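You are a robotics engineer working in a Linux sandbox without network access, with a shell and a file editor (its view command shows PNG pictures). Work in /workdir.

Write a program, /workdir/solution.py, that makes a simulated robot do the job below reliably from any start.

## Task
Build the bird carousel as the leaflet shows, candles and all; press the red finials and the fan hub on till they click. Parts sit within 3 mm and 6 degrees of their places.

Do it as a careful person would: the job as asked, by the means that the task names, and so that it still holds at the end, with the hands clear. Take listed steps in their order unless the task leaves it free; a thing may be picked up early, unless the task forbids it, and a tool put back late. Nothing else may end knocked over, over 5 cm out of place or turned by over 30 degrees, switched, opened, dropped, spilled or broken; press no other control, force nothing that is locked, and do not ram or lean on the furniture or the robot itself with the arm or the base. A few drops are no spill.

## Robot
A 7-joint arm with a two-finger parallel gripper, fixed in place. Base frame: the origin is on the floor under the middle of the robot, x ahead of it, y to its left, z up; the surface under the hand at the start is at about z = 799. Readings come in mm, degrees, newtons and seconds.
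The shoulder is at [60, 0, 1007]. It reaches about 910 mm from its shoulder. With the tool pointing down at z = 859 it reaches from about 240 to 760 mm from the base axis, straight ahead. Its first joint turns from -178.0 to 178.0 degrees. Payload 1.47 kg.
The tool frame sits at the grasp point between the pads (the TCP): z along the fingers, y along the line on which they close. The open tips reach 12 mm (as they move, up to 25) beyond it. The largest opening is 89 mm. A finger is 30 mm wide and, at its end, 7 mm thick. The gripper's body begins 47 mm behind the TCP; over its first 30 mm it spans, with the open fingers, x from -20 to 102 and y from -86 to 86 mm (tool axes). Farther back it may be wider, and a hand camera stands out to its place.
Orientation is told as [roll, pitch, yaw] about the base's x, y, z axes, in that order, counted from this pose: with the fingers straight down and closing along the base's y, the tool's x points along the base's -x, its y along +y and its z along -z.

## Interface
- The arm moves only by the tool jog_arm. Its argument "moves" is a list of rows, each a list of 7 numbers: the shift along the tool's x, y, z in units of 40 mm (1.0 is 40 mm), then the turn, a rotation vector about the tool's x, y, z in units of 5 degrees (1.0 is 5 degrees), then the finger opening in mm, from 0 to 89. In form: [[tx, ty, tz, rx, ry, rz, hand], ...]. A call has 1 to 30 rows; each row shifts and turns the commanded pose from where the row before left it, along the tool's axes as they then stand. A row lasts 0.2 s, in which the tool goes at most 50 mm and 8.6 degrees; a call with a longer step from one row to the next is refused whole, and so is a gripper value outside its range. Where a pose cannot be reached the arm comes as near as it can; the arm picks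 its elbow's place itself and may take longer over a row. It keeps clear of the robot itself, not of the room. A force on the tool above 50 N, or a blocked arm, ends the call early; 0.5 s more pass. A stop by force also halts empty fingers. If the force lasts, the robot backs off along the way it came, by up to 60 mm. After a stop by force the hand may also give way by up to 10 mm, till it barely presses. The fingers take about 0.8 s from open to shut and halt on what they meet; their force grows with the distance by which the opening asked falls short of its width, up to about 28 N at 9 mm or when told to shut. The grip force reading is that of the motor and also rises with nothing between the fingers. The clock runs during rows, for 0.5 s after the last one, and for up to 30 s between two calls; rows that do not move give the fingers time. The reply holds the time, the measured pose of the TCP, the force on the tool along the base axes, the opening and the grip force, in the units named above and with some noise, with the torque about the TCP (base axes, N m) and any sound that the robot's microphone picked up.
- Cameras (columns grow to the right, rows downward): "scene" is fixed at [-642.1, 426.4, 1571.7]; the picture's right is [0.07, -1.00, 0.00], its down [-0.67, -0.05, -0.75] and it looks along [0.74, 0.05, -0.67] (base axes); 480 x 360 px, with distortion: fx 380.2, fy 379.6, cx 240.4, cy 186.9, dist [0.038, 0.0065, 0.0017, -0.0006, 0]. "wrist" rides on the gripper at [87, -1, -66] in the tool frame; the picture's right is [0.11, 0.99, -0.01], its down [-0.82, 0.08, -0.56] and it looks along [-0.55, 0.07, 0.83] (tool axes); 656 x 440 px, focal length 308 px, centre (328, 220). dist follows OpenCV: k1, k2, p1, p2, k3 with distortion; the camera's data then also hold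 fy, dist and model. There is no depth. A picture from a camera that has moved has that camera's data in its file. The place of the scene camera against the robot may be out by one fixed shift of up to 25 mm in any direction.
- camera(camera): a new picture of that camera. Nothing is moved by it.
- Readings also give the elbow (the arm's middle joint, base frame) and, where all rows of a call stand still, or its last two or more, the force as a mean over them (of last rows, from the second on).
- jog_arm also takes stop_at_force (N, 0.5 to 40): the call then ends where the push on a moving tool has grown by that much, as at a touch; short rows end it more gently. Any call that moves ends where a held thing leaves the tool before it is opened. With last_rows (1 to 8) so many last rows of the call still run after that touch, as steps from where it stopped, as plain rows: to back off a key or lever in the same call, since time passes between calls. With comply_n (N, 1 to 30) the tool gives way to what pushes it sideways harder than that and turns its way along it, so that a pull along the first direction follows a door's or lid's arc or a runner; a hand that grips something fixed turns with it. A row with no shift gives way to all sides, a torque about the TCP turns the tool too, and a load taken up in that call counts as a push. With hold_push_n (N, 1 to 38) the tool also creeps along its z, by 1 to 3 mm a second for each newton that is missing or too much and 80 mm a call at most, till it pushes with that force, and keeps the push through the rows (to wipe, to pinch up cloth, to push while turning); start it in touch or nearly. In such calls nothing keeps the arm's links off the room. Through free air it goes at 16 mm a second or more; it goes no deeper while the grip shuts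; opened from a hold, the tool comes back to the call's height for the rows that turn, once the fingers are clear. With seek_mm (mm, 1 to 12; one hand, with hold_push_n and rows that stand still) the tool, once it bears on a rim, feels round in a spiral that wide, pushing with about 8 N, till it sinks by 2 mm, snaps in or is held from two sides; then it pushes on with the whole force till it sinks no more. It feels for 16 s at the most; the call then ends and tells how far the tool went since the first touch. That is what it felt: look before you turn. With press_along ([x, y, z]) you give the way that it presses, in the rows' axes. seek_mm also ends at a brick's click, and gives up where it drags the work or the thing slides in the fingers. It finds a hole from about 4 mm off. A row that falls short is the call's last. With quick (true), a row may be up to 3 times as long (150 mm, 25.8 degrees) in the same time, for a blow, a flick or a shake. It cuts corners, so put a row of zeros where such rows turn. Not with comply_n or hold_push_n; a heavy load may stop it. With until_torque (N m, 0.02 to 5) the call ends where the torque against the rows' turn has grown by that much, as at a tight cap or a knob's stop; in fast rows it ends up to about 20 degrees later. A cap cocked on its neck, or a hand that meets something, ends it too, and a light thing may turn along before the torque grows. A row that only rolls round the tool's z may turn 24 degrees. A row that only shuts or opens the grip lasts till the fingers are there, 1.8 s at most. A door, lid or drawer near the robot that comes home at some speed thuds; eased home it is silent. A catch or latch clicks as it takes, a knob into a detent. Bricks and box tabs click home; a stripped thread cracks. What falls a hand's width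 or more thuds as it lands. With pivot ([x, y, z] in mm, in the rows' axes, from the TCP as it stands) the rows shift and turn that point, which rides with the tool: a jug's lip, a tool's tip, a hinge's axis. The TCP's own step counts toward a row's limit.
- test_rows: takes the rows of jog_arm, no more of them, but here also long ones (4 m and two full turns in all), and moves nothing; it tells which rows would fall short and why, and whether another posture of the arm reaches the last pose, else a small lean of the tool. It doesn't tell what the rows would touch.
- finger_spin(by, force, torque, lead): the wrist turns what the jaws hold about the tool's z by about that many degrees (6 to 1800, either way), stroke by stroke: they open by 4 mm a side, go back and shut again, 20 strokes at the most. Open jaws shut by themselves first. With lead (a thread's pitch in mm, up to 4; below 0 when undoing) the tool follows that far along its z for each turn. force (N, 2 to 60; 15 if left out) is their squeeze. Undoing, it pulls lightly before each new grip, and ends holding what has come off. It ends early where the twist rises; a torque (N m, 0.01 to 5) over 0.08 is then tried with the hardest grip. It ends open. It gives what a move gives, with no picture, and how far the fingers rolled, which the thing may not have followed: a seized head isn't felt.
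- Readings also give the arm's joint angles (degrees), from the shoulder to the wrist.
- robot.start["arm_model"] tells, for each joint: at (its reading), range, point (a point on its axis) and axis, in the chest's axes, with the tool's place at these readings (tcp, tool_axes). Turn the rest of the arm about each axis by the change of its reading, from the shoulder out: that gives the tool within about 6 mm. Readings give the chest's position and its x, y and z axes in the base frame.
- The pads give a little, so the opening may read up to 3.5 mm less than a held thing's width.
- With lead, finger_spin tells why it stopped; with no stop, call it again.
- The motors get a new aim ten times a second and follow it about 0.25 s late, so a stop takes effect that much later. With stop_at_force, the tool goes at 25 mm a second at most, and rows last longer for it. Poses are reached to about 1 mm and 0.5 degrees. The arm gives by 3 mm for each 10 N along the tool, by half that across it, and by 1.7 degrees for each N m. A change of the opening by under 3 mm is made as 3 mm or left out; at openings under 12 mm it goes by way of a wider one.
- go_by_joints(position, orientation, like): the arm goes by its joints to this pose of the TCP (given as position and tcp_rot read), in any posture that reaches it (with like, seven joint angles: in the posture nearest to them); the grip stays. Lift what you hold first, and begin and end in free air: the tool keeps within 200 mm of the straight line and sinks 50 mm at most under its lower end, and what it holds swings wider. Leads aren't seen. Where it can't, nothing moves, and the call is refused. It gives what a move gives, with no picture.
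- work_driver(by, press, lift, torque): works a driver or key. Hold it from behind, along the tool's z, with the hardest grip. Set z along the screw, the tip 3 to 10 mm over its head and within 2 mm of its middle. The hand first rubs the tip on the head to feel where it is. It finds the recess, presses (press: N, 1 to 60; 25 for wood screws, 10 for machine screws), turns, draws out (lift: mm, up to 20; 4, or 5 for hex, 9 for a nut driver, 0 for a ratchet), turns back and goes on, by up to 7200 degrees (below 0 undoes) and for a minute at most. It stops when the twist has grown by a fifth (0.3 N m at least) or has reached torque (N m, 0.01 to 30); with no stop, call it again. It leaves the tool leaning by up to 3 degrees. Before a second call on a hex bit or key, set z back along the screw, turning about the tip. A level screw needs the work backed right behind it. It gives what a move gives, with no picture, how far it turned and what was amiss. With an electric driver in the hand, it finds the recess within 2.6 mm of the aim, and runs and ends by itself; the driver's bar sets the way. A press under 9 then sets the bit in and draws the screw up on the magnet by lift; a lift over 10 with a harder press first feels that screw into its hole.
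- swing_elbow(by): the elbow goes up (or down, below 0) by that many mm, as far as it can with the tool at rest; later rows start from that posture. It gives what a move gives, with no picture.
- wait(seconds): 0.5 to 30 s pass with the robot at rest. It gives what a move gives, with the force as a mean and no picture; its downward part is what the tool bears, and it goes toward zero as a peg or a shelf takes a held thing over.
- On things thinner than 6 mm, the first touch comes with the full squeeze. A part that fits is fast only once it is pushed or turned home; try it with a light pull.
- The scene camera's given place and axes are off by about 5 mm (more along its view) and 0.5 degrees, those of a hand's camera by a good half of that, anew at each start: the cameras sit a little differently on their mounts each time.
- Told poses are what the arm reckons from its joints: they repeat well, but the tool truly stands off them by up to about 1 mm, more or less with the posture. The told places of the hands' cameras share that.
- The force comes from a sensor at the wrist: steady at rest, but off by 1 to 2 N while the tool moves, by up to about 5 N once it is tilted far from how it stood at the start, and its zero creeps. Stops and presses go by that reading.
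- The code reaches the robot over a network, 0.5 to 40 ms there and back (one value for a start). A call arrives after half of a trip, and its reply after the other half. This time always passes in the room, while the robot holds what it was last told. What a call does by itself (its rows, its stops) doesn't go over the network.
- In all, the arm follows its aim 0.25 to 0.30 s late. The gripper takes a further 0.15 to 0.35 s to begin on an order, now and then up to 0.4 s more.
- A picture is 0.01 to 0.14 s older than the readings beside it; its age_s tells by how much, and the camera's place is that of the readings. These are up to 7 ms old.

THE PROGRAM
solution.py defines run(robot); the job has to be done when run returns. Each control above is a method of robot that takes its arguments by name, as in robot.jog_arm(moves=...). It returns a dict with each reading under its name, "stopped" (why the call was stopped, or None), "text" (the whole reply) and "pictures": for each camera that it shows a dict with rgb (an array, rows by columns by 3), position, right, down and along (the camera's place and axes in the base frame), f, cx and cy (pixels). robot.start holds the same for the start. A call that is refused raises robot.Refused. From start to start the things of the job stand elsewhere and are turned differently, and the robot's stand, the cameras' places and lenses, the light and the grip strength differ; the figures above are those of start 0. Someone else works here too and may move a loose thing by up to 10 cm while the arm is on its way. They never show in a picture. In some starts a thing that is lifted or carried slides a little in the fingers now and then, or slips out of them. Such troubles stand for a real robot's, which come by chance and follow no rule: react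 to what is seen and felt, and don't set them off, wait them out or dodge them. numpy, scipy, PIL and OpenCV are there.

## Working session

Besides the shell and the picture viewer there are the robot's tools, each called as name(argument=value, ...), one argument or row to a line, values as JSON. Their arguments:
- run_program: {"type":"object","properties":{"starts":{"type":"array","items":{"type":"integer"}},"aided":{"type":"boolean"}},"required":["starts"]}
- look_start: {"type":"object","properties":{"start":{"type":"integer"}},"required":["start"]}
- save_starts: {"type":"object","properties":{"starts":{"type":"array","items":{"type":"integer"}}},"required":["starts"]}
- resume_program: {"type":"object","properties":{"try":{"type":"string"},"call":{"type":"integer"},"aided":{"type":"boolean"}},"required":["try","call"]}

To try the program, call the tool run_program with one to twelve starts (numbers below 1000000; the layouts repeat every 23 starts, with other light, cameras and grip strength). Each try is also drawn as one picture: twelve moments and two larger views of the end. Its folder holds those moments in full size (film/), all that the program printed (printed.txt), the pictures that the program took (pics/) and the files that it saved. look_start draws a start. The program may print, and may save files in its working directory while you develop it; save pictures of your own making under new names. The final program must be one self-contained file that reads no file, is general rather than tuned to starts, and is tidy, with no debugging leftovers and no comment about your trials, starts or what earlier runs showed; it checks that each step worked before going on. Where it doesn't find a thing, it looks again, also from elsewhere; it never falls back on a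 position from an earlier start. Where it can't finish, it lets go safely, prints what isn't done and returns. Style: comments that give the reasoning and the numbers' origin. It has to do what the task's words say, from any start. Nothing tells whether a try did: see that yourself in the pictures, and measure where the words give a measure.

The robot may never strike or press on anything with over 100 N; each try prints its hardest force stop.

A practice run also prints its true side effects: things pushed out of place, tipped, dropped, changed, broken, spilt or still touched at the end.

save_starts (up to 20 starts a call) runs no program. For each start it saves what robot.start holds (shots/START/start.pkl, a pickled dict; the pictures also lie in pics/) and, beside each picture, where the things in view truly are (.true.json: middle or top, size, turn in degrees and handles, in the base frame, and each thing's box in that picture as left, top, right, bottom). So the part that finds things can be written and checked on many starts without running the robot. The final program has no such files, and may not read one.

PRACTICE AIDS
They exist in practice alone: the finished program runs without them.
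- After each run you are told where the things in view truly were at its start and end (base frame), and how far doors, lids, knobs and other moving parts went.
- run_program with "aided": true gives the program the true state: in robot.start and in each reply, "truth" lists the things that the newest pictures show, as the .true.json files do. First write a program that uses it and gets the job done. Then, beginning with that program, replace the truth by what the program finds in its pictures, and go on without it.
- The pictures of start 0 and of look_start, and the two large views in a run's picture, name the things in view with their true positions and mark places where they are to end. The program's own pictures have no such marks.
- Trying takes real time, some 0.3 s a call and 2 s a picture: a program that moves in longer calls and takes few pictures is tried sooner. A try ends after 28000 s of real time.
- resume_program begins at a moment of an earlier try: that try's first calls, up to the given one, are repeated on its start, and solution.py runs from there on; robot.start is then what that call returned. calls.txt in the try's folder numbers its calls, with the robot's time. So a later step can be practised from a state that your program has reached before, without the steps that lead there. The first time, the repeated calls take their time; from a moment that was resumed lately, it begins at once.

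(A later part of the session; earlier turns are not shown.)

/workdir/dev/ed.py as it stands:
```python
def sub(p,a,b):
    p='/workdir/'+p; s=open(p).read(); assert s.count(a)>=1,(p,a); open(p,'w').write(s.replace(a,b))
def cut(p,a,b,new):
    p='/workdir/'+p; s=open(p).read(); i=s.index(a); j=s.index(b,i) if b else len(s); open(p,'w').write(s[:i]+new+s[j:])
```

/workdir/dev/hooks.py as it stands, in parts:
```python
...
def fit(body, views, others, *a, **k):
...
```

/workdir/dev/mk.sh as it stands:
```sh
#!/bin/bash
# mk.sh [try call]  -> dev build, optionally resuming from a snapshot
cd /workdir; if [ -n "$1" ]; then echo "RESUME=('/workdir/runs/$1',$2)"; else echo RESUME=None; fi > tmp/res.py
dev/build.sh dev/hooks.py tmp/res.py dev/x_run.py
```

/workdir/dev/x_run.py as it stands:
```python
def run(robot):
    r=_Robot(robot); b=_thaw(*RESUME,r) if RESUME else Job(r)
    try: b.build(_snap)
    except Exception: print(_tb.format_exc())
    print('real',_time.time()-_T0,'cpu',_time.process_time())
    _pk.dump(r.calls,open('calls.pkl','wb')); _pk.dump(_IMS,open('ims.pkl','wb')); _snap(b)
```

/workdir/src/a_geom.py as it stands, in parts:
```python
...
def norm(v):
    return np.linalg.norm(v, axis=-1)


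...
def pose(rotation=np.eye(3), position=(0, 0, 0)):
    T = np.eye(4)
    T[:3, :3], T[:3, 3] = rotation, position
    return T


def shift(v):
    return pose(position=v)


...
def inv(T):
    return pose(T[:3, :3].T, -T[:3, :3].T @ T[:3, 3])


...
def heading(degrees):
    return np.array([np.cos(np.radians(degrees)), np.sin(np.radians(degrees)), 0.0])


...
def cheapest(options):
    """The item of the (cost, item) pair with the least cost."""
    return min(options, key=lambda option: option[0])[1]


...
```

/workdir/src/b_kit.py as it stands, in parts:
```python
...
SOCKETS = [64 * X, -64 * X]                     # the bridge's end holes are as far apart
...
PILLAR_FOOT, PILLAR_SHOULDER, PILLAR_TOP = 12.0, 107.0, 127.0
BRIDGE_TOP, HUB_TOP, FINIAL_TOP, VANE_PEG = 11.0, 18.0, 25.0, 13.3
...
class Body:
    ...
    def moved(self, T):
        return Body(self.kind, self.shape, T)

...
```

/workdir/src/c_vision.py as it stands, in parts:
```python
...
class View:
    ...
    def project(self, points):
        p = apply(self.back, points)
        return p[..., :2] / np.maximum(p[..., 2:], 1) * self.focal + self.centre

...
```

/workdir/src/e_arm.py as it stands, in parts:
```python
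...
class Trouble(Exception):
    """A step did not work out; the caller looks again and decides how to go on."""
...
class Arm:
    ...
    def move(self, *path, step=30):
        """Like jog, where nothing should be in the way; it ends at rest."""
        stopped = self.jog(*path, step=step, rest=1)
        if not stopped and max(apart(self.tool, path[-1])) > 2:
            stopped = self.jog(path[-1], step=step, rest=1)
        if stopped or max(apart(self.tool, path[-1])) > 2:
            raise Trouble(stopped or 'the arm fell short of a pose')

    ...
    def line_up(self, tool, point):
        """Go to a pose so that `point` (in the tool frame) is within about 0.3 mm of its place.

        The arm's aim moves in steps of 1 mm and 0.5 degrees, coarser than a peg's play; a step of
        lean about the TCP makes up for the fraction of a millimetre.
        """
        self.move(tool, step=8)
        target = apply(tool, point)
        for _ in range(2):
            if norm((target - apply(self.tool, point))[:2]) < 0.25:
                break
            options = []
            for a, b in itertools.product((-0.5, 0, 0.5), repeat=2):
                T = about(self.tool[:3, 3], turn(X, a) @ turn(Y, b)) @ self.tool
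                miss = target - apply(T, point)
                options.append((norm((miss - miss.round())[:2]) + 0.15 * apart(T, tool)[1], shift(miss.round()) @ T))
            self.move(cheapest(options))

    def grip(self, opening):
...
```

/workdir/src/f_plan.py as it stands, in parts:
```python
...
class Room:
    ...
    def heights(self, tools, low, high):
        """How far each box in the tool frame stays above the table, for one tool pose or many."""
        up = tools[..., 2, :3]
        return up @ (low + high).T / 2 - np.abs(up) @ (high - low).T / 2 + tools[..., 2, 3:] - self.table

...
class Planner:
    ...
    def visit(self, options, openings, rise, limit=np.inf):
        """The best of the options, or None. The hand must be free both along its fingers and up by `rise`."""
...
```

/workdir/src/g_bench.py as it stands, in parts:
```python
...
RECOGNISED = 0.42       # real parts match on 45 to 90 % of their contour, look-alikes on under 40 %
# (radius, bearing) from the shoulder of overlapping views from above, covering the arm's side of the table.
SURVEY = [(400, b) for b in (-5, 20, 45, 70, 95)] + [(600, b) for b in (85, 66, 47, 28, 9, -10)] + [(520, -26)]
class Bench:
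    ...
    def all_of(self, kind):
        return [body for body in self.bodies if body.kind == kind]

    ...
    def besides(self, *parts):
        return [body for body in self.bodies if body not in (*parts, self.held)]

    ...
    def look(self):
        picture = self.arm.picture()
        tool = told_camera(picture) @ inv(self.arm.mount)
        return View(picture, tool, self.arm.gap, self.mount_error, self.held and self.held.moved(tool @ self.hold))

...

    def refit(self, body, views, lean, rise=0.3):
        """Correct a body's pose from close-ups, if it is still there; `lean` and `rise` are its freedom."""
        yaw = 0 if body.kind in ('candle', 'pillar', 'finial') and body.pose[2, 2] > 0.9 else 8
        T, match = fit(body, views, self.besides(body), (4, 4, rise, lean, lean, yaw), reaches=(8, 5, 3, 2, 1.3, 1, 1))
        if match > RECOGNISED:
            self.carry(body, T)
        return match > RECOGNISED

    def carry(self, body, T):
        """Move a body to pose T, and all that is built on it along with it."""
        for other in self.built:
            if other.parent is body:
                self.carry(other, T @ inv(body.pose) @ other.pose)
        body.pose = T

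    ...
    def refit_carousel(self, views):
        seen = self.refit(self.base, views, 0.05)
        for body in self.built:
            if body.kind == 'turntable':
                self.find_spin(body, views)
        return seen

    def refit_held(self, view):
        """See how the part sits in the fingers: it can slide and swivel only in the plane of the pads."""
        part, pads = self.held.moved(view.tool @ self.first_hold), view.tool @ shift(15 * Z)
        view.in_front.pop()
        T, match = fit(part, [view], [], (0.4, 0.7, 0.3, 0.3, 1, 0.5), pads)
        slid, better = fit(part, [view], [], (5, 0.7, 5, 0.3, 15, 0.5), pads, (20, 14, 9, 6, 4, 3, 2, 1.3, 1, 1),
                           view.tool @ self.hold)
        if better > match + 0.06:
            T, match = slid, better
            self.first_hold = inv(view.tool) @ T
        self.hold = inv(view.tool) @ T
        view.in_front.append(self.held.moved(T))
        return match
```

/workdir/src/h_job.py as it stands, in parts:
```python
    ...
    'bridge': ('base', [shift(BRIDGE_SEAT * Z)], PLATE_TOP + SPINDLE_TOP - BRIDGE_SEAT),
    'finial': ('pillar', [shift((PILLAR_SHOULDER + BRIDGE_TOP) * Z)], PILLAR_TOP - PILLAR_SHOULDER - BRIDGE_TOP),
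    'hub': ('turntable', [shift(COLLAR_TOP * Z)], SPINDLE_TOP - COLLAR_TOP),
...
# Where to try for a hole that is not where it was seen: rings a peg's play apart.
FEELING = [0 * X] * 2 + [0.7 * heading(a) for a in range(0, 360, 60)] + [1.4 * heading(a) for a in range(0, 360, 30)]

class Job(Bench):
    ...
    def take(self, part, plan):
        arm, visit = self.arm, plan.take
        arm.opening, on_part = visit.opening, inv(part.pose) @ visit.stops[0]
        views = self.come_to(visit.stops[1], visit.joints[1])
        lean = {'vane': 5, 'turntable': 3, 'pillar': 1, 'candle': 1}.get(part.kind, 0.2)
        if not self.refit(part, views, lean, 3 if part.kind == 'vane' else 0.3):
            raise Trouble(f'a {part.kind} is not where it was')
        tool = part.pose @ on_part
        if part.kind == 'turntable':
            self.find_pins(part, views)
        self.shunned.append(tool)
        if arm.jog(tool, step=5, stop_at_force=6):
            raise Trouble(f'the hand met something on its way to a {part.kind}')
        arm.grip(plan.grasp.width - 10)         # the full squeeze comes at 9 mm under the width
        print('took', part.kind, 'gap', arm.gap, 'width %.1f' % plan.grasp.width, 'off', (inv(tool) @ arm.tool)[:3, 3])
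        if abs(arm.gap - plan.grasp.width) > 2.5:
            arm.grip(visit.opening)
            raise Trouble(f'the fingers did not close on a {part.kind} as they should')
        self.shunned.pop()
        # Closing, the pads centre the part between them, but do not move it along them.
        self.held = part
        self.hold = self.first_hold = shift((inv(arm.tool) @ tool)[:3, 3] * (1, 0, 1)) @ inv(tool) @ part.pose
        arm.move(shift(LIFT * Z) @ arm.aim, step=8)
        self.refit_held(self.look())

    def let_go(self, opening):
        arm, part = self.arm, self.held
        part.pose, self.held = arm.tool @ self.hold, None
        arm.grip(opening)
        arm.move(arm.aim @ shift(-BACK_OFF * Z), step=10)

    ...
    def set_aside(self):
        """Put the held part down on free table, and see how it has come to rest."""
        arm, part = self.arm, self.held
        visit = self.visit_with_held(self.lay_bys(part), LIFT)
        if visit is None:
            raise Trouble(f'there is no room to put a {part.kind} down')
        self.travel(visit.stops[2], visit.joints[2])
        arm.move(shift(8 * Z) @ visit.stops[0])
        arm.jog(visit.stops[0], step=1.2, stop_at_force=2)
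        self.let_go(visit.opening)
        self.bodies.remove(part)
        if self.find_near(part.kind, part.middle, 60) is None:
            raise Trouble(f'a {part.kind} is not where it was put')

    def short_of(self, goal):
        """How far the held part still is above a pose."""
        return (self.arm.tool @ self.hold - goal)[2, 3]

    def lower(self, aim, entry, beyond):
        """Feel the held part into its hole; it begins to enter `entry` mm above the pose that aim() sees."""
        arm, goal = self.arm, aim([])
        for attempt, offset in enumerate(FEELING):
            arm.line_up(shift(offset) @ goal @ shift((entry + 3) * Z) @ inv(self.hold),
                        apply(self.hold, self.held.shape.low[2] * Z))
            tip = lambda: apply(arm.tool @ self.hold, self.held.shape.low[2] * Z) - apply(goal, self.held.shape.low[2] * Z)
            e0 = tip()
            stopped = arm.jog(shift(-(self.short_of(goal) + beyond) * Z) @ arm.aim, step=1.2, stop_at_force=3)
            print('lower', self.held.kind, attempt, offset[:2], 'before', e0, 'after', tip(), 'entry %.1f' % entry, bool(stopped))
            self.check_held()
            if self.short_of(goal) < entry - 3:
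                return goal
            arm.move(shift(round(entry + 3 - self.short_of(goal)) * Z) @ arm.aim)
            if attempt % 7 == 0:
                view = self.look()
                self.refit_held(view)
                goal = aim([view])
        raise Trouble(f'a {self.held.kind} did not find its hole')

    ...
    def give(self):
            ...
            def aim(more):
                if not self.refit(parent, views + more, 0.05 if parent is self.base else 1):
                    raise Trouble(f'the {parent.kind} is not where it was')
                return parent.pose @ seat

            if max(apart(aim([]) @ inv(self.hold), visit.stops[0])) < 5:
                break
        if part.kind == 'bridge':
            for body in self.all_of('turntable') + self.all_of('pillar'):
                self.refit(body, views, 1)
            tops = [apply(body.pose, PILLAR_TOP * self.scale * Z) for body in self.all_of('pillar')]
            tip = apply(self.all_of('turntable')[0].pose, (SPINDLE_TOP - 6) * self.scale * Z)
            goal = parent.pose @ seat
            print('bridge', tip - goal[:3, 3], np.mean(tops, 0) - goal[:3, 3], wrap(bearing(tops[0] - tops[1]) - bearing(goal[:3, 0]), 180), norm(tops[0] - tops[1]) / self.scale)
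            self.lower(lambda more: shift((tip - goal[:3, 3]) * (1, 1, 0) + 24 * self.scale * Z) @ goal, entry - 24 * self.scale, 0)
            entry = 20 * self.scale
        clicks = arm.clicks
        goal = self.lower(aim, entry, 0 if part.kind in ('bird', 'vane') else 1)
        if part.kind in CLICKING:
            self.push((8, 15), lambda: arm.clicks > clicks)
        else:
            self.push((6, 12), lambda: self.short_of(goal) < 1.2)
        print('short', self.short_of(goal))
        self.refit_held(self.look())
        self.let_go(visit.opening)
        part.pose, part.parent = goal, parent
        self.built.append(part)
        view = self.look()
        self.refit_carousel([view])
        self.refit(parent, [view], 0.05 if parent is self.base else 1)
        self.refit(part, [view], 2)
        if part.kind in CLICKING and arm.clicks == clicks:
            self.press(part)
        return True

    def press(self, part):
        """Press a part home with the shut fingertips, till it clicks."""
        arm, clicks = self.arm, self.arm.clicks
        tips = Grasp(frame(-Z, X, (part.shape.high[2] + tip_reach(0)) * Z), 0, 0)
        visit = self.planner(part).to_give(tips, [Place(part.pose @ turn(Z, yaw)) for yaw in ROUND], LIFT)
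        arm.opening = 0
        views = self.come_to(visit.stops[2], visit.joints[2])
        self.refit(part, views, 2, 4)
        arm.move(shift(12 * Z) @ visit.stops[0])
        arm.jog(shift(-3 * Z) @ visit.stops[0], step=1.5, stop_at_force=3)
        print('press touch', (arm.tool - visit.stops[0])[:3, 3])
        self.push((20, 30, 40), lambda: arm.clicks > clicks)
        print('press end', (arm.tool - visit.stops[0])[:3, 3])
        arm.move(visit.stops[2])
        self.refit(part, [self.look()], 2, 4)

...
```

```bash
cd /workdir && python3 - <<'EOF'
exec(open('/workdir/dev/ed.py').read())
sub('src/f_plan.py','''        up = tools[..., 2, :3]
''','''        up = tools[..., 2, :3].copy()
        up[..., 1] = -np.abs(up[..., 1])        # the boxes stand for whichever finger is lower
''')
EOF
for s in 1 3; do grep -e refit_held -e ^.*short -e took runs/015_start$s/log.txt | sed 's/->.*//; s/refit_held//; s/  */ /g' | awk '{k=$1; if(k==last){printf " || %s", substr($0,index($0," m "))} else {printf "\n%s",$0}; last=k}'; done | cut -c1-150
```

```text
[69 103s] took turntable gap 6.2 width 6.4 off [ 0.1 -0.29 1.05]
[71 105s] turntable m 0.87 d [0.23 0.26 0.04] r [-0.25 0.25 -0.18]  ||  m 0.86 d [0.16 0.26 0.12] r [-0.25 0.29 -0.19] 
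[78 115s] turntable m 0.79 d [ 0.23 0.1 -0.14] r [-0.15 0.19 -0.29]  ||  m 0.78 d [ 0.3 0.1 -0.25] r [-0.15 0.17 -0.24] 
[82 123s] short 0.06176790560414247
[83 123s] turntable m 0.78 d [ 0.11 -0.07 -0.21] r [ 0.02 0.04 -0.38]  ||  m 0.79 d [ 0.22 -0.08 -0.44] r [ 0.02 0.01 -0.31] 
[94 142s] took bird gap 17.9 width 18.2 off [-0.01 0.18 0.09]
[96 144s] bird m 0.75 d [0.15 0.01 0.14] r [ 0.06 -0.08 -0.06]  ||  m 0.74 d [ 0.23 0.03 -0.04] r [ 0.13 1.28 -0.07] 
[103 152s] bird m 0.71 d [0.14 0. 0.06] r [ 0.02 0.23 -0.03]  ||  m 0.70 d [ 0.27 0.02 -0.05] r [ 0.05 0.4 -0.04] 
[107 159s] short -0.31371966878464264
[108 159s] bird m 0.69 d [ 0.09 -0.02 -0.02] r [ 0.1 0.22 -0.06]  ||  m 0.67 d [ 0.44 -0.03 -0.34] r [ 0.1 -0.05 -0.08] 
[120 178s] took bird gap 17.9 width 18.2 off [0.08 0.49 0.08]
[122 180s] bird m 0.85 d [-0.18 -0.02 -0.04] r [0.01 0.01 0.08]  ||  m 0.85 d [-0.29 -0.02 0.08] r [-0.01 -0.04 0.1 ] 
[131 193s] bird m 0.84 d [-0.26 -0.04 -0.01] r [-0.01 -0.07 0.13]  ||  m 0.84 d [-0.41 -0.03 0.15] r [ 0. -0.13 0.14] 
[135 200s] short 0.6959717572485715
[136 200s] bird m 0.85 d [-0.25 -0.03 -0.01] r [-0.01 -0.07 0.06]  ||  m 0.84 d [-0.4 -0.02 0.14] r [-0.01 -0.14 0.07] 
[148 219s] took candle gap 14.0 width 13.8 off [-0.38 -0.44 -0.77]
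[150 221s] candle m 0.76 d [-0.45 0.02 -0.15] r [-0.21 -0.5 0.15]  ||  m 0.75 d [-0.43 0.03 -0.24] r [-0.21 -0.54 0.15] 
[157 230s] candle m 0.80 d [-0.41 0.03 -0.12] r [-0.23 -0.42 0.17]  ||  m 0.80 d [-0.92 0.06 0.24] r [-0.2 0.05 0.13] 
[163 237s] candle m 0.78 d [-0.45 0. -0.1 ] r [-0.21 -0.71 0.14]  ||  m 0.80 d [ 0.52 -0.03 -1.12] r [-0.19 -2.07 0.12] 
[169 247s] short 0.7153805953778374
[170 247s] candle m 0.42 d [ 0.17 -0.07 -0.19] r [-0.12 0.85 0.08]  ||  m 0.46 d [ 3.17 -0.1 -0.78] r [-0.02 13.29 0.04] 
[182 265s] took candle gap 14.0 width 13.8 off [-0.46 0.48 -0.06]
[184 266s] candle m 0.76 d [-0.39 -0.01 -0.07] r [ 0.09 -0.69 -0.08]  ||  m 0.76 d [ 0.61 -0.04 -1.02] r [ 0.06 -2.23 -0.05] 
[191 274s] candle m 0.80 d [-0.34 -0.07 -0.02] r [ 0.04 -0.55 -0.03]  ||  m 0.80 d [-1.13 -0.04 0.73] r [ 0.07 0.47 -0.05] 
[195 283s] short 0.1849030642345042
[196 283s] candle m 0.44 d [-0.17 0.02 -0.05] r [-0.04 -0.22 0.03]  ||  m 0.51 d [ 0.76 -0.05 0.14] r [ 0.03 5.23 -0.03] 
[207 300s] took candle gap 13.7 width 13.8 off [0.26 0.51 0.62]
[209 302s] candle m 0.65 d [-0.27 -0. -0.06] r [-0. -0.71 -0.01]  ||  m 0.72 d [ 1.66 -0.13 -1.97] r [ 0.01 -2.37 -0.01] 
[216 313s] candle m 0.79 d [ 0.01 -0.08 -0. ] r [0.02 0.01 0.01]  ||  m 0.79 d [ 0.2 -0.08 -0.19] r [ 0.02 -0.14 0.01] 
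[220 318s] candle m 0.75 d [ 0.01 -0.04 -0.01] r [ 0. 0.07 -0.01]  ||  m 0.74 d [ 0.33 -0.07 -0.33] r [ 0. -0.17 -0.01] 
[239 342s] short 2.1385921264919716
[240 342s] candle m 0.42 d [ 0.19 -0.07 0.03] r [-0.01 0.54 -0. ]  ||  m 0.54 d [-1.64 0.15 -0.71] r [-0.19 -5.16 -0.09] 
[252 363s] took candle gap 13.7 width 13.8 off [-0.08 -1.11 -0.19]
[254 365s] candle m 0.76 d [-0.59 -0.01 -0.11] r [-0.17 -0.95 0.13]  ||  m 0.73 d [-0.55 -0.01 -0.22] r [-0.18 -1.18 0.14] 
[261 375s] candle m 0.78 d [-0.53 -0.04 -0.02] r [-0.2 -1.09 0.14]  ||  m 0.77 d [-0.25 -0.05 -0.31] r [-0.2 -1.71 0.13] 
[265 383s] short 0.34893554913116986
[266 383s] candle m 0.37 d [ 0.07 -0.12 -0.09] r [-0.05 0.44 0.04]  ||  m 0.42 d [ 2.72 -0.23 -0.61] r [ 0.12 11.32 -0.16] 
[277 401s] took pillar gap 17.2 width 17.1 off [0.09 0.51 0.53]
[279 403s] pillar m 0.77 d [ 0.22 -0.17 0.05] r [ 0.13 -0.04 0.06]  ||  m 0.78 d [ 0.71 -0.18 -0.46] r [ 0.12 -0.3 0.05] 
[286 414s] pillar m 0.72 d [ 0.27 -0.15 0.04] r [0.13 0.04 0.02]  ||  m 0.73 d [ 0.92 -0.19 -0.63] r [ 0.1 -0.31 0.04] 
[290 423s] short 0.10584462690655982
[291 423s] pillar m 0.60 d [ 0.24 -0.17 0. ] r [ 0.15 -0.02 0.03]  ||  m 0.51 d [ 5.61 -0.44 -2.19] r [0.2 2.84 0.02] 
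[303 443s] took pillar gap 17.2 width 17.1 off [0.16 0.52 0.62]
[305 445s] pillar m 0.78 d [ 0.73 -0.16 0.04] r [0.13 0.67 0.04]  ||  m 0.80 d [ 1.62 -0.21 -0.91] r [0.1 0.23 0.05] 
[312 452s] pillar m 0.73 d [ 0.72 -0.11 0.07] r [ 0.15 0.76 -0. ]  ||  m 0.75 d [ 1.34 -0.14 -0.52] r [ 0.13 0.51 -0.01] 
[316 460s] short -0.1320142803207318
[317 460s] pillar m 0.56 d [ 0.69 -0.04 0.04] r [-0.09 0.63 0.03]  ||  m 0.50 d [ 5.92 -0.15 -2.22] r [-0.06 3.35 0.06] 
[329 478s] took bridge gap 24.2 width 23.8 off [-0.43 -0.56 0.22]
[331 480s] bridge m 0.84 d [-0.39 -0.05 0.2 ] r [ 0.01 -0.16 -0.19]  ||  m 0.86 d [-0.56 -0.05 0.35] r [ 0. -0.33 -0.2 ] 
[338 488s] bridge m 0.88 d [-0.43 -0.02 0.21] r [ 0. -0.15 -0.14]  ||  m 0.90 d [-0.55 -0.01 0.35] r [-0.01 -0.25 -0.14] 
[347 507s] short 0.4220514032074334
[348 507s] bridge m 0.76 d [-0.46 -0.07 0.75] r [-0. 1.51 -0.02]  ||  m 0.77 d [-0.53 -0.07 0.89] r [ 0. 1.53 -0.01] 
[68 96s] took turntable gap 6.5 width 6.3 off [ 0.75 0.07 -0.79]
[70 98s] turntable m 0.79 d [ 0.29 -0.57 0.05] r [0.27 0.18 0.14]  ||  m 0.80 d [ 0.27 -0.57 0.07] r [0.26 0.2 0.15] 
[77 109s] turntable m 0.83 d [ 0.43 -0.41 -0.09] r [0.33 0.27 0.04]  ||  m 0.83 d [ 0.48 -0.41 -0.26] r [0.33 0.26 0.03] 
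[80 116s] short 0.7696596825003326
[81 116s] turntable m 0.81 d [ 0.43 -0.29 -0.07] r [0.21 0.24 0.06]  ||  m 0.80 d [ 0.52 -0.29 -0.25] r [0.21 0.22 0.04] 
[92 139s] took bird gap 17.9 width 18.1 off [0.47 0.81 0.04]
[94 141s] bird m 0.65 d [ 0.16 -0.07 0.07] r [ 0.11 0.38 -0.07]  ||  m 0.65 d [ 0.62 -0.09 -0.33] r [ 0.12 0.01 -0.05] 
[103 149s] bird m 0.66 d [ 0.23 -0.17 0.12] r [ 0.17 0.78 -0.11]  ||  m 0.69 d [ 0.48 -0.18 -0.1 ] r [ 0.23 0.99 -0.12] 
[107 156s] short 0.10075783782326653
[108 156s] bird m 0.55 d [ 0.09 0.14 -0.01] r [ 0.04 0.44 -0.06]  ||  m 0.60 d [ 0.71 0.22 -0.39] r [ 0.02 0.73 -0.04] 
[120 176s] took bird gap 17.9 width 18.1 off [0.28 0.58 0.16]
[122 177s] bird m 0.73 d [ 0.4 -0.01 0.21] r [ 0.02 0.41 -0.1 ]  ||  m 0.72 d [ 0.55 -0.01 0.1 ] r [ 0.02 0.45 -0.09] 
[129 183s] bird m 0.73 d [ 0.38 -0.07 0.17] r [ 0.05 0.37 -0.31]  ||  m 0.73 d [ 0.61 -0.08 -0.01] r [ 0.05 0.49 -0.3 ] 
[133 190s] short -0.022566284987874496
[134 190s] bird m 0.73 d [ 0.34 -0.05 0.21] r [-0. 0.34 -0.18]  ||  m 0.74 d [ 0.28 -0.02 0.31] r [-0. 0.12 -0.13] 
[146 207s] took candle gap 14.1 width 13.8 off [ 0.79 1.31 -0.61]
[148 209s] candle m 0.73 d [-0.34 -0.15 -0.28] r [ 0.08 0.06 -0.06]  ||  m 0.77 d [-0.79 -0.17 -0.1 ] r [ 0.06 1.02 -0.05] 
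[157 219s] candle m 0.72 d [-0.25 -0.05 -0.28] r [-0.04 0.27 0.04]  ||  m 0.78 d [-0.99 -0.03 0.11] r [-0.02 1.82 0.02] 
[162 229s] short -0.15878634688476723
[163 229s] candle m 0.45 d [-0.22 0.02 -0.01] r [ 0.01 -0.46 -0.02]  ||  m 0.54 d [ 2.19 -0.03 -0.87] r [ 0.04 4.09 -0.04] 
[174 246s] took candle gap 14.1 width 13.8 off [-0.92 -0.6 0.46]
[176 248s] candle m 0.64 d [-0.24 0.01 -0.09] r [-0.24 -0.22 0.18]  ||  m 0.65 d [-0.66 0.03 0.21] r [-0.23 0.33 0.19] 
[183 259s] candle m 0.73 d [-0.49 0.04 -0.18] r [-0.2 -0.38 0.15]  ||  m 0.77 d [-2.1 0.09 1.09] r [-0.16 2.09 0.13] 
[188 269s] short 0.2754025864360301
[189 269s] candle m 0.39 d [-0.29 -0.02 -0.27] r [-0.04 0.22 0.03]  ||  m 0.53 d [ 1.01 -0.08 -0.58] r [ 0. 4.59 -0. ] 
[201 289s] took candle gap 13.7 width 13.8 off [-0.54 -0.59 0.62]
[203 291s] candle m 0.75 d [-0.46 0.01 -0.2 ] r [-0.23 -0.4 0.16]  ||  m 0.75 d [-0.6 0.03 -0.31] r [-0.23 -0.1 0.18] 
[210 302s] candle m 0.76 d [-0.33 -0.06 -0.27] r [-0.15 0.04 0.12]  ||  m 0.78 d [-0.21 -0.04 -0.59] r [-0.13 -0.12 0.11] 
[216 309s] candle m 0.72 d [-0.44 -0.04 -0.3 ] r [-0.14 -0.16 0.14]  ||  m 0.76 d [ 2.04 -0.07 -2.67] r [-0.14 -3.41 0.11] 
[222 319s] short 0.05219354448638569
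[223 319s] candle m 0.35 d [-0.2 -0.06 -0.26] r [-0.05 0.29 0.05]  ||  m 0.49 d [ 3.91 -0.17 -1.85] r [ 0.08 10.47 -0.12] 
[235 337s] took candle gap 14.1 width 13.8 off [0.14 0.08 0.08]
[237 339s] candle m 0.72 d [-0.27 -0.26 -0.07] r [ 0.13 -0.31 -0.09]  ||  m 0.74 d [-1.13 -0.25 0.7 ] r [ 0.14 0.9 -0.11] 
[244 348s] candle m 0.73 d [-0.13 -0.12 -0. ] r [ 0.18 -0.27 -0.13]  ||  m 0.76 d [-0.08 -0.12 -0.04] r [ 0.2 -0.32 -0.14] 
[250 358s] short 0.1599259431276323
[251 358s] candle m 0.40 d [ 0.26 -0.08 0. ] r [ 0.06 0.49 -0.05]  ||  m 0.46 d [ 2.74 -0.13 -0.31] r [ 0.11 12.2 -0.16] 
[262 375s] took pillar gap 17.1 width 17.0 off [-0.09 0.5 -0.13]
[264 377s] pillar m 0.76 d [-0.09 -0.09 -0.16] r [ 0.08 0.11 -0.01]  ||  m 0.77 d [ 0.34 -0.08 -0.68] r [ 0.09 -0.12 -0.01] 
[272 385s] pillar m 0.71 d [-0.02 -0.08 -0.17] r [0.14 0.21 0. ]  ||  m 0.73 d [ 0.59 -0.09 -0.82] r [ 0.11 -0.06 0.02] 
[276 393s] short -0.2881137252230701
[277 393s] pillar m 0.56 d [ 0.09 -0.16 -0.14] r [0.04 0.2 0.01]  ||  m 0.55 d [ 4.82 -0.2 -2.42] r [ 0.17 2.33 -0.01] 
[289 409s] took pillar gap 16.7 width 17.0 off [-0.84 0.65 -0.97]
[291 411s] pillar m 0.77 d [ 0.13 -0.17 -0.08] r [ 0.35 0.11 -0.03]  ||  m 0.80 d [ 1.17 -0.16 -1.29] r [ 0.37 -0.43 0.01] 
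[298 420s] pillar m 0.65 d [ 0.08 -0.12 -0.05] r [0.12 0.16 0.02]  ||  m 0.66 d [ 0.64 -0.12 -0.66] r [ 0.17 -0.1 0.02] 
[304 428s] pillar m 0.68 d [ 0.08 -0.1 -0.07] r [0.07 0.09 0. ]  ||  m 0.68 d [ 1.1 -0.13 -1.13] r [ 0.16 -0.36 0. ] 
[308 435s] short -0.48155830082350803
[309 435s] pillar m 0.56 d [-0.09 -0.1 -0.09] r [ 0.09 -0.34 -0.04]  ||  m 0.55 d [ 4.43 -0.24 -2.13] r [0.25 1.96 0.01] 
[321 454s] took bridge gap 23.6 width 23.6 off [-0.36 -0.29 1.16]
[323 456s] bridge m 0.86 d [ 0.07 -0.04 -0.09] r [0.02 0.13 0.02]  ||  m 0.86 d [ 0.08 -0.04 -0.1 ] r [0.02 0.13 0.02] 
[330 462s] bridge m 0.91 d [ 0.09 -0.05 -0.12] r [0.02 0.17 0. ]  ||  m 0.91 d [ 0.1 -0.05 -0.13] r [0.02 0.18 0. ] 
[338 480s] short -0.12228391608539368
[339 480s] bridge m 0.79 d [-0.03 -0.08 0.01] r [-0.01 0.14 -0.02]  ||  m 0.79 d [-0.04 -0.08 0.02] r [-0.02 0.14 -0.02] 
[351 504s] took finial gap 19.8 width 20.0 off [ 0.31 0.07 -0.21]
[353 506s] finial m 0.77 d [ 0. -0.08 -0.06] r [ 0. -0.19 0.01]  ||  m 0.78 d [ 0.63 -0.05 -0.65] r [0. 0.94 0. ] 
[362 517s] finial m 0.77 d [-0.01 -0.12 -0.05] r [ 0. -0.14 0.03]  ||  m 0.78 d [ 0.38 -0.1 -0.43] r [0. 0.58 0.01] 
```

```bash
cd /workdir && python3 - <<'EOF'
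exec(open('/workdir/dev/ed.py').read())
sub('src/e_arm.py','''            self.move(cheapest(options))
''','''            self.aim = self.tool        # so that the rows are those whole steps
            self.move(cheapest(options))
''')
sub('src/e_arm.py','[:2]) < 0.25:','[:2]) < 0.35:')
g='src/g_bench.py'
cut(g,'    def refit(self','    def carry','''    def refit(self, body, views):
        """Correct a body's pose from close-ups. Returns whether it is still there."""
        yaw = 0 if body.kind in ('candle', 'pillar', 'finial') and body.pose[2, 2] > 0.9 else 8
        lean, rise = PLAY[body.kind][2], 3 if body.kind == 'vane' else 0.3
        freedoms = [((4, rise, lean, yaw), shift(body.middle))]
        if body in self.built:
            freedoms.insert(0, (PLAY[body.kind], body.pose))
        for (side, rise, lean, yaw), axes in freedoms:
            T, match = fit(body, views, self.besides(body), (side, side, rise, lean, lean, yaw), axes,
                           (4 + side, 4, 3, 2, 1.3, 1, 1))
            if match > RECOGNISED:
                self.carry(body, T)
                return True
        return False

''')
sub(g,'''# (radius, bearing) from''','''# How far a part may be off in its seat, by the play of its pegs and the arm's own error of about
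# half a millimetre: (mm sideways, mm up, degrees of lean, degrees of turn).
PLAY = {'base': (0.7, 0.4, 0.05, 0.4), 'turntable': (0.5, 0.3, 1, 4), 'bird': (0.5, 0.3, 0.5, 4),
        'candle': (0.4, 0.3, 1, 0), 'pillar': (0.4, 0.3, 0.3, 0), 'bridge': (0.7, 0.4, 0.2, 0.5),
        'finial': (0.7, 0.4, 0.3, 0), 'hub': (1.2, 0.4, 0.4, 4), 'vane': (0.5, 0.4, 4, 3)}
# (radius, bearing) from''')
sub(g,"self.refit(self.base, views, 0.05)","self.refit(self.base, views)")
cut(g,"        T, match = fit(part, [view], [], (0.4","        self.hold = inv(view.tool) @ T\n        view",'''        T, match = fit(part, [view], self.besides(), (0.4, 0.7, 0.3, 0.3, 0.7, 0.5), pads)
        slid, better = fit(part, [view], self.besides(), (1.5, 0.7, 1.5, 0.3, 5, 0.5), pads,
                           (20, 14, 9, 6, 4, 3, 2, 1.3, 1, 1), self.slide_guess(part, view))
        # Depth shows poorly in one picture, so only a shift in the picture counts as a slide.
        if better > match + 0.03 and norm(view.project(part.moved(slid).points) - view.project(part.moved(T).points)).max() > 4:
            T, match = slid, better
            self.first_hold = inv(view.tool) @ T
''')
sub(g,'''    def refit_held(self''','''    def slide_guess(self, part, view):
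        return part.pose

    def refit_held(self''')
h='src/h_job.py'
sub(h,"""    'finial': ('pillar', [shift((PILLAR_SHOULDER + BRIDGE_TOP) * Z)], PILLAR_TOP - PILLAR_SHOULDER - BRIDGE_TOP),""",
"""    'finial': ('bridge', [shift(at + BRIDGE_TOP * Z) for at in SOCKETS], PILLAR_TOP - PILLAR_SHOULDER - BRIDGE_TOP),""")
sub(h,"[0.7 * heading(a) for a in range(0, 360, 60)] + [1.4 * heading(a) for a in range(0, 360, 30)]","[heading(a) for a in range(0, 360, 60)] + [2 * heading(a) for a in range(0, 360, 36)]")
cut(h,"        lean = {'vane': 5","            raise Trouble(f'a {part.kind} is not where it was')","        if not self.refit(part, views):\n")
sub(h,"def lower(self, aim, entry, beyond):","def lower(self, aim, entry, force, enough):")
sub(h,"shift(-(self.short_of(goal) + beyond) * Z) @ arm.aim, step=1.2, stop_at_force=3)","shift(-(self.short_of(goal) + (force - 3) / 3) * Z) @ arm.aim, step=1.2, stop_at_force=force)")
sub(h,"if self.short_of(goal) < entry - 3:","if self.short_of(goal) < enough:")
sub(h,"self.refit(parent, views + more, 0.05 if parent is self.base else 1)","self.refit(parent, views + more)")
sub(h,"""            for body in self.all_of('turntable') + self.all_of('pillar'):
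                self.refit(body, views, 1)""","""            for body in self.all_of('turntable') + self.all_of('pillar'):
                self.refit(body, views)""")
sub(h,"entry - 24 * self.scale, 0)","entry - 24 * self.scale, 3, 2)")
sub(h,"self.lower(aim, entry, 0 if part.kind in ('bird', 'vane') else 1)","self.lower(aim, entry, 3 if part.kind in ('bird', 'vane') else 7, entry - 3.5)")
sub(h,"""        self.refit_held(self.look())
        self.let_go(visit.opening)""","""        self.let_go(visit.opening)""")
sub(h,"self.refit(parent, [view], 0.05 if parent is self.base else 1)","self.refit(parent, [view])")
sub(h,"self.refit(part, [view], 2)","self.refit(part, [view])")
sub(h,"self.refit(part, views, 2, 4)","self.refit(part, views)")
sub(h,"self.refit(part, [self.look()], 2, 4)","self.refit(part, [self.look()])")
EOF
dev/mk.sh 015_start3 342; sed -n 340,343p runs/015_start3/calls.txt
```

```text
1779 solution.py
340 481.4 s jog_arm
341 483.5 s jog_arm
342 483.5 s camera
343 492.9 s jog_arm
```

resume_program(
  try="015_start3",
  call=342,
  aided=true,
)

```text
start 3: the program ran to its end; ended at 503 s after 13 calls; force stops 0; side effects: carousel finial1 is still touched; picture: runs/016_start3/film.png
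truly, at the start (base frame, mm): carousel turntable middle [521.0, 258.0, 894.0], turned 28.0 degrees; little blue bird middle [391.0, 440.0, 828.0], turned 158.0 degrees; little blue bird middle [582.0, -1.0, 828.0], turned -20.0 degrees; turned pillar middle [601.0, 207.0, 881.0], turned 98.0 degrees; turned pillar middle [636.0, 169.0, 881.0], turned -34.0 degrees; bridge bar middle [424.0, 148.0, 813.0], turned -92.0 degrees; fan vane middle [229.0, 264.0, 814.0], turned -64.0 degrees; fan vane middle [140.0, 536.0, 830.0], turned 130.0 degrees; fan vane middle [200.0, 585.0, 830.0], turned 130.0 degrees; fan vane middle [158.0, 392.0, 830.0], turned -50.0 degrees; fan vane middle [218.0, 441.0, 830.0], turned -51.0 degrees; fan vane middle [278.0, 491.0, 830.0], turned -50.0 degrees; little red candle middle [563.0, 173.0, 842.0], turned 108.0 degrees; little red candle middle [598.0, 134.0, 842.0], turned 40.0 degrees; little red candle middle [632.0, 96.0, 842.0], turned 134.0 degrees; little red candle middle [671.0, 131.0, 842.0], turned 18.0 degrees
truly, at the end (base frame, mm): carousel turntable middle [342.0, 318.0, 909.0], turned 140.0 degrees; little blue bird middle [362.0, 342.0, 874.0], turned 140.0 degrees; little blue bird middle [323.0, 293.0, 874.0], turned -42.0 degrees; turned pillar middle [291.0, 363.0, 896.0], turned -40.0 degrees; turned pillar middle [393.0, 271.0, 896.0], turned -5.0 degrees; bridge bar middle [343.0, 317.0, 949.0], turned -42.0 degrees; fan vane middle [229.0, 264.0, 814.0], turned -64.0 degrees; fan vane middle [140.0, 536.0, 830.0], turned 130.0 degrees; fan vane middle [200.0, 585.0, 830.0], turned 130.0 degrees; fan vane middle [158.0, 392.0, 830.0], turned -50.0 degrees; fan vane middle [218.0, 441.0, 830.0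], turned -51.0 degrees; fan vane middle [278.0, 491.0, 830.0], turned -50.0 degrees; little red candle middle [413.0, 327.0, 858.0], turned -81.0 degrees; little red candle middle [272.0, 308.0, 858.0], turned -10.0 degrees; little red candle middle [345.0, 389.0, 858.0], turned 0.0 degrees; little red candle middle [340.0, 246.0, 858.0], turned -31.0 degrees
```

```bash
cd /workdir; cat > dev/lg.sh <<'EOF'
#!/bin/bash
# lg.sh run from to : condensed log
awk -F'[][ ]' -v a=${2:-0} -v b=${3:-99999} '!/^\[/ || ($2>=a && $2<=b)' /workdir/runs/$1/log.txt | sed 's/  */ /g; s/\[ /[/g' | cut -c1-${W:-170}
EOF
chmod +x dev/lg.sh; dev/lg.sh 016_start3 | grep -v -e refit_held -e 'refit base' -e SNAP
```

```text
[342 484s] PLAN 2.1s seat grasp [20.07 0. 16.75] z[-1. 0. -0.] yaw 180.0 w 20.0 costs 0.6 0.0 4.8 lean 0 90 open 18 [5. 36. 0. 88. 0. 56. 5.] [11. 44. 0. 83. 52. 128. -14
[349 494s] refit finial m 0.80 d [0.25 0.08 0.02] r [0. 0.01 -0.06] -> [657.5 54.1 817.76] z[1. -0.01 0. ] yaw 65.0
[351 499s] took finial gap 20.5 width 20.0 off [0.26 0.35 -0.37]
[355 503s] REFUSED go_by_joints it found no way there; nothing moved
[355 503s] Traceback (most recent call last):
 File "solution.py", line 1776, in run
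 try: b.build(_snap)
 ~~~~~~~^^^^^^^
 File "solution.py", line 1690, in build
 if not (plan.give.place.seat and self.give()):
 ~~~~~~~~~^^
 File "solution.py", line 1628, in give
 views = self.come_to(visit.stops[2], visit.joints[2])
 File "solution.py", line 1284, in come_to
 self.travel(*cheapest(options))
 ~~~~~~~~~~~^^^^^^^^^^^^^^^^^^^^
 File "solution.py", line 1255, in travel
 arm.swing_to(*stop)
 ~~~~~~~~~~~~^^^^^^^
 File "solution.py", line 968, in swing_to
 raise Trouble(stopped)
<run_path>.Trouble: it found no way there; nothing moved

[355 503s] real 373.48470067977905 cpu 3.73865734
```

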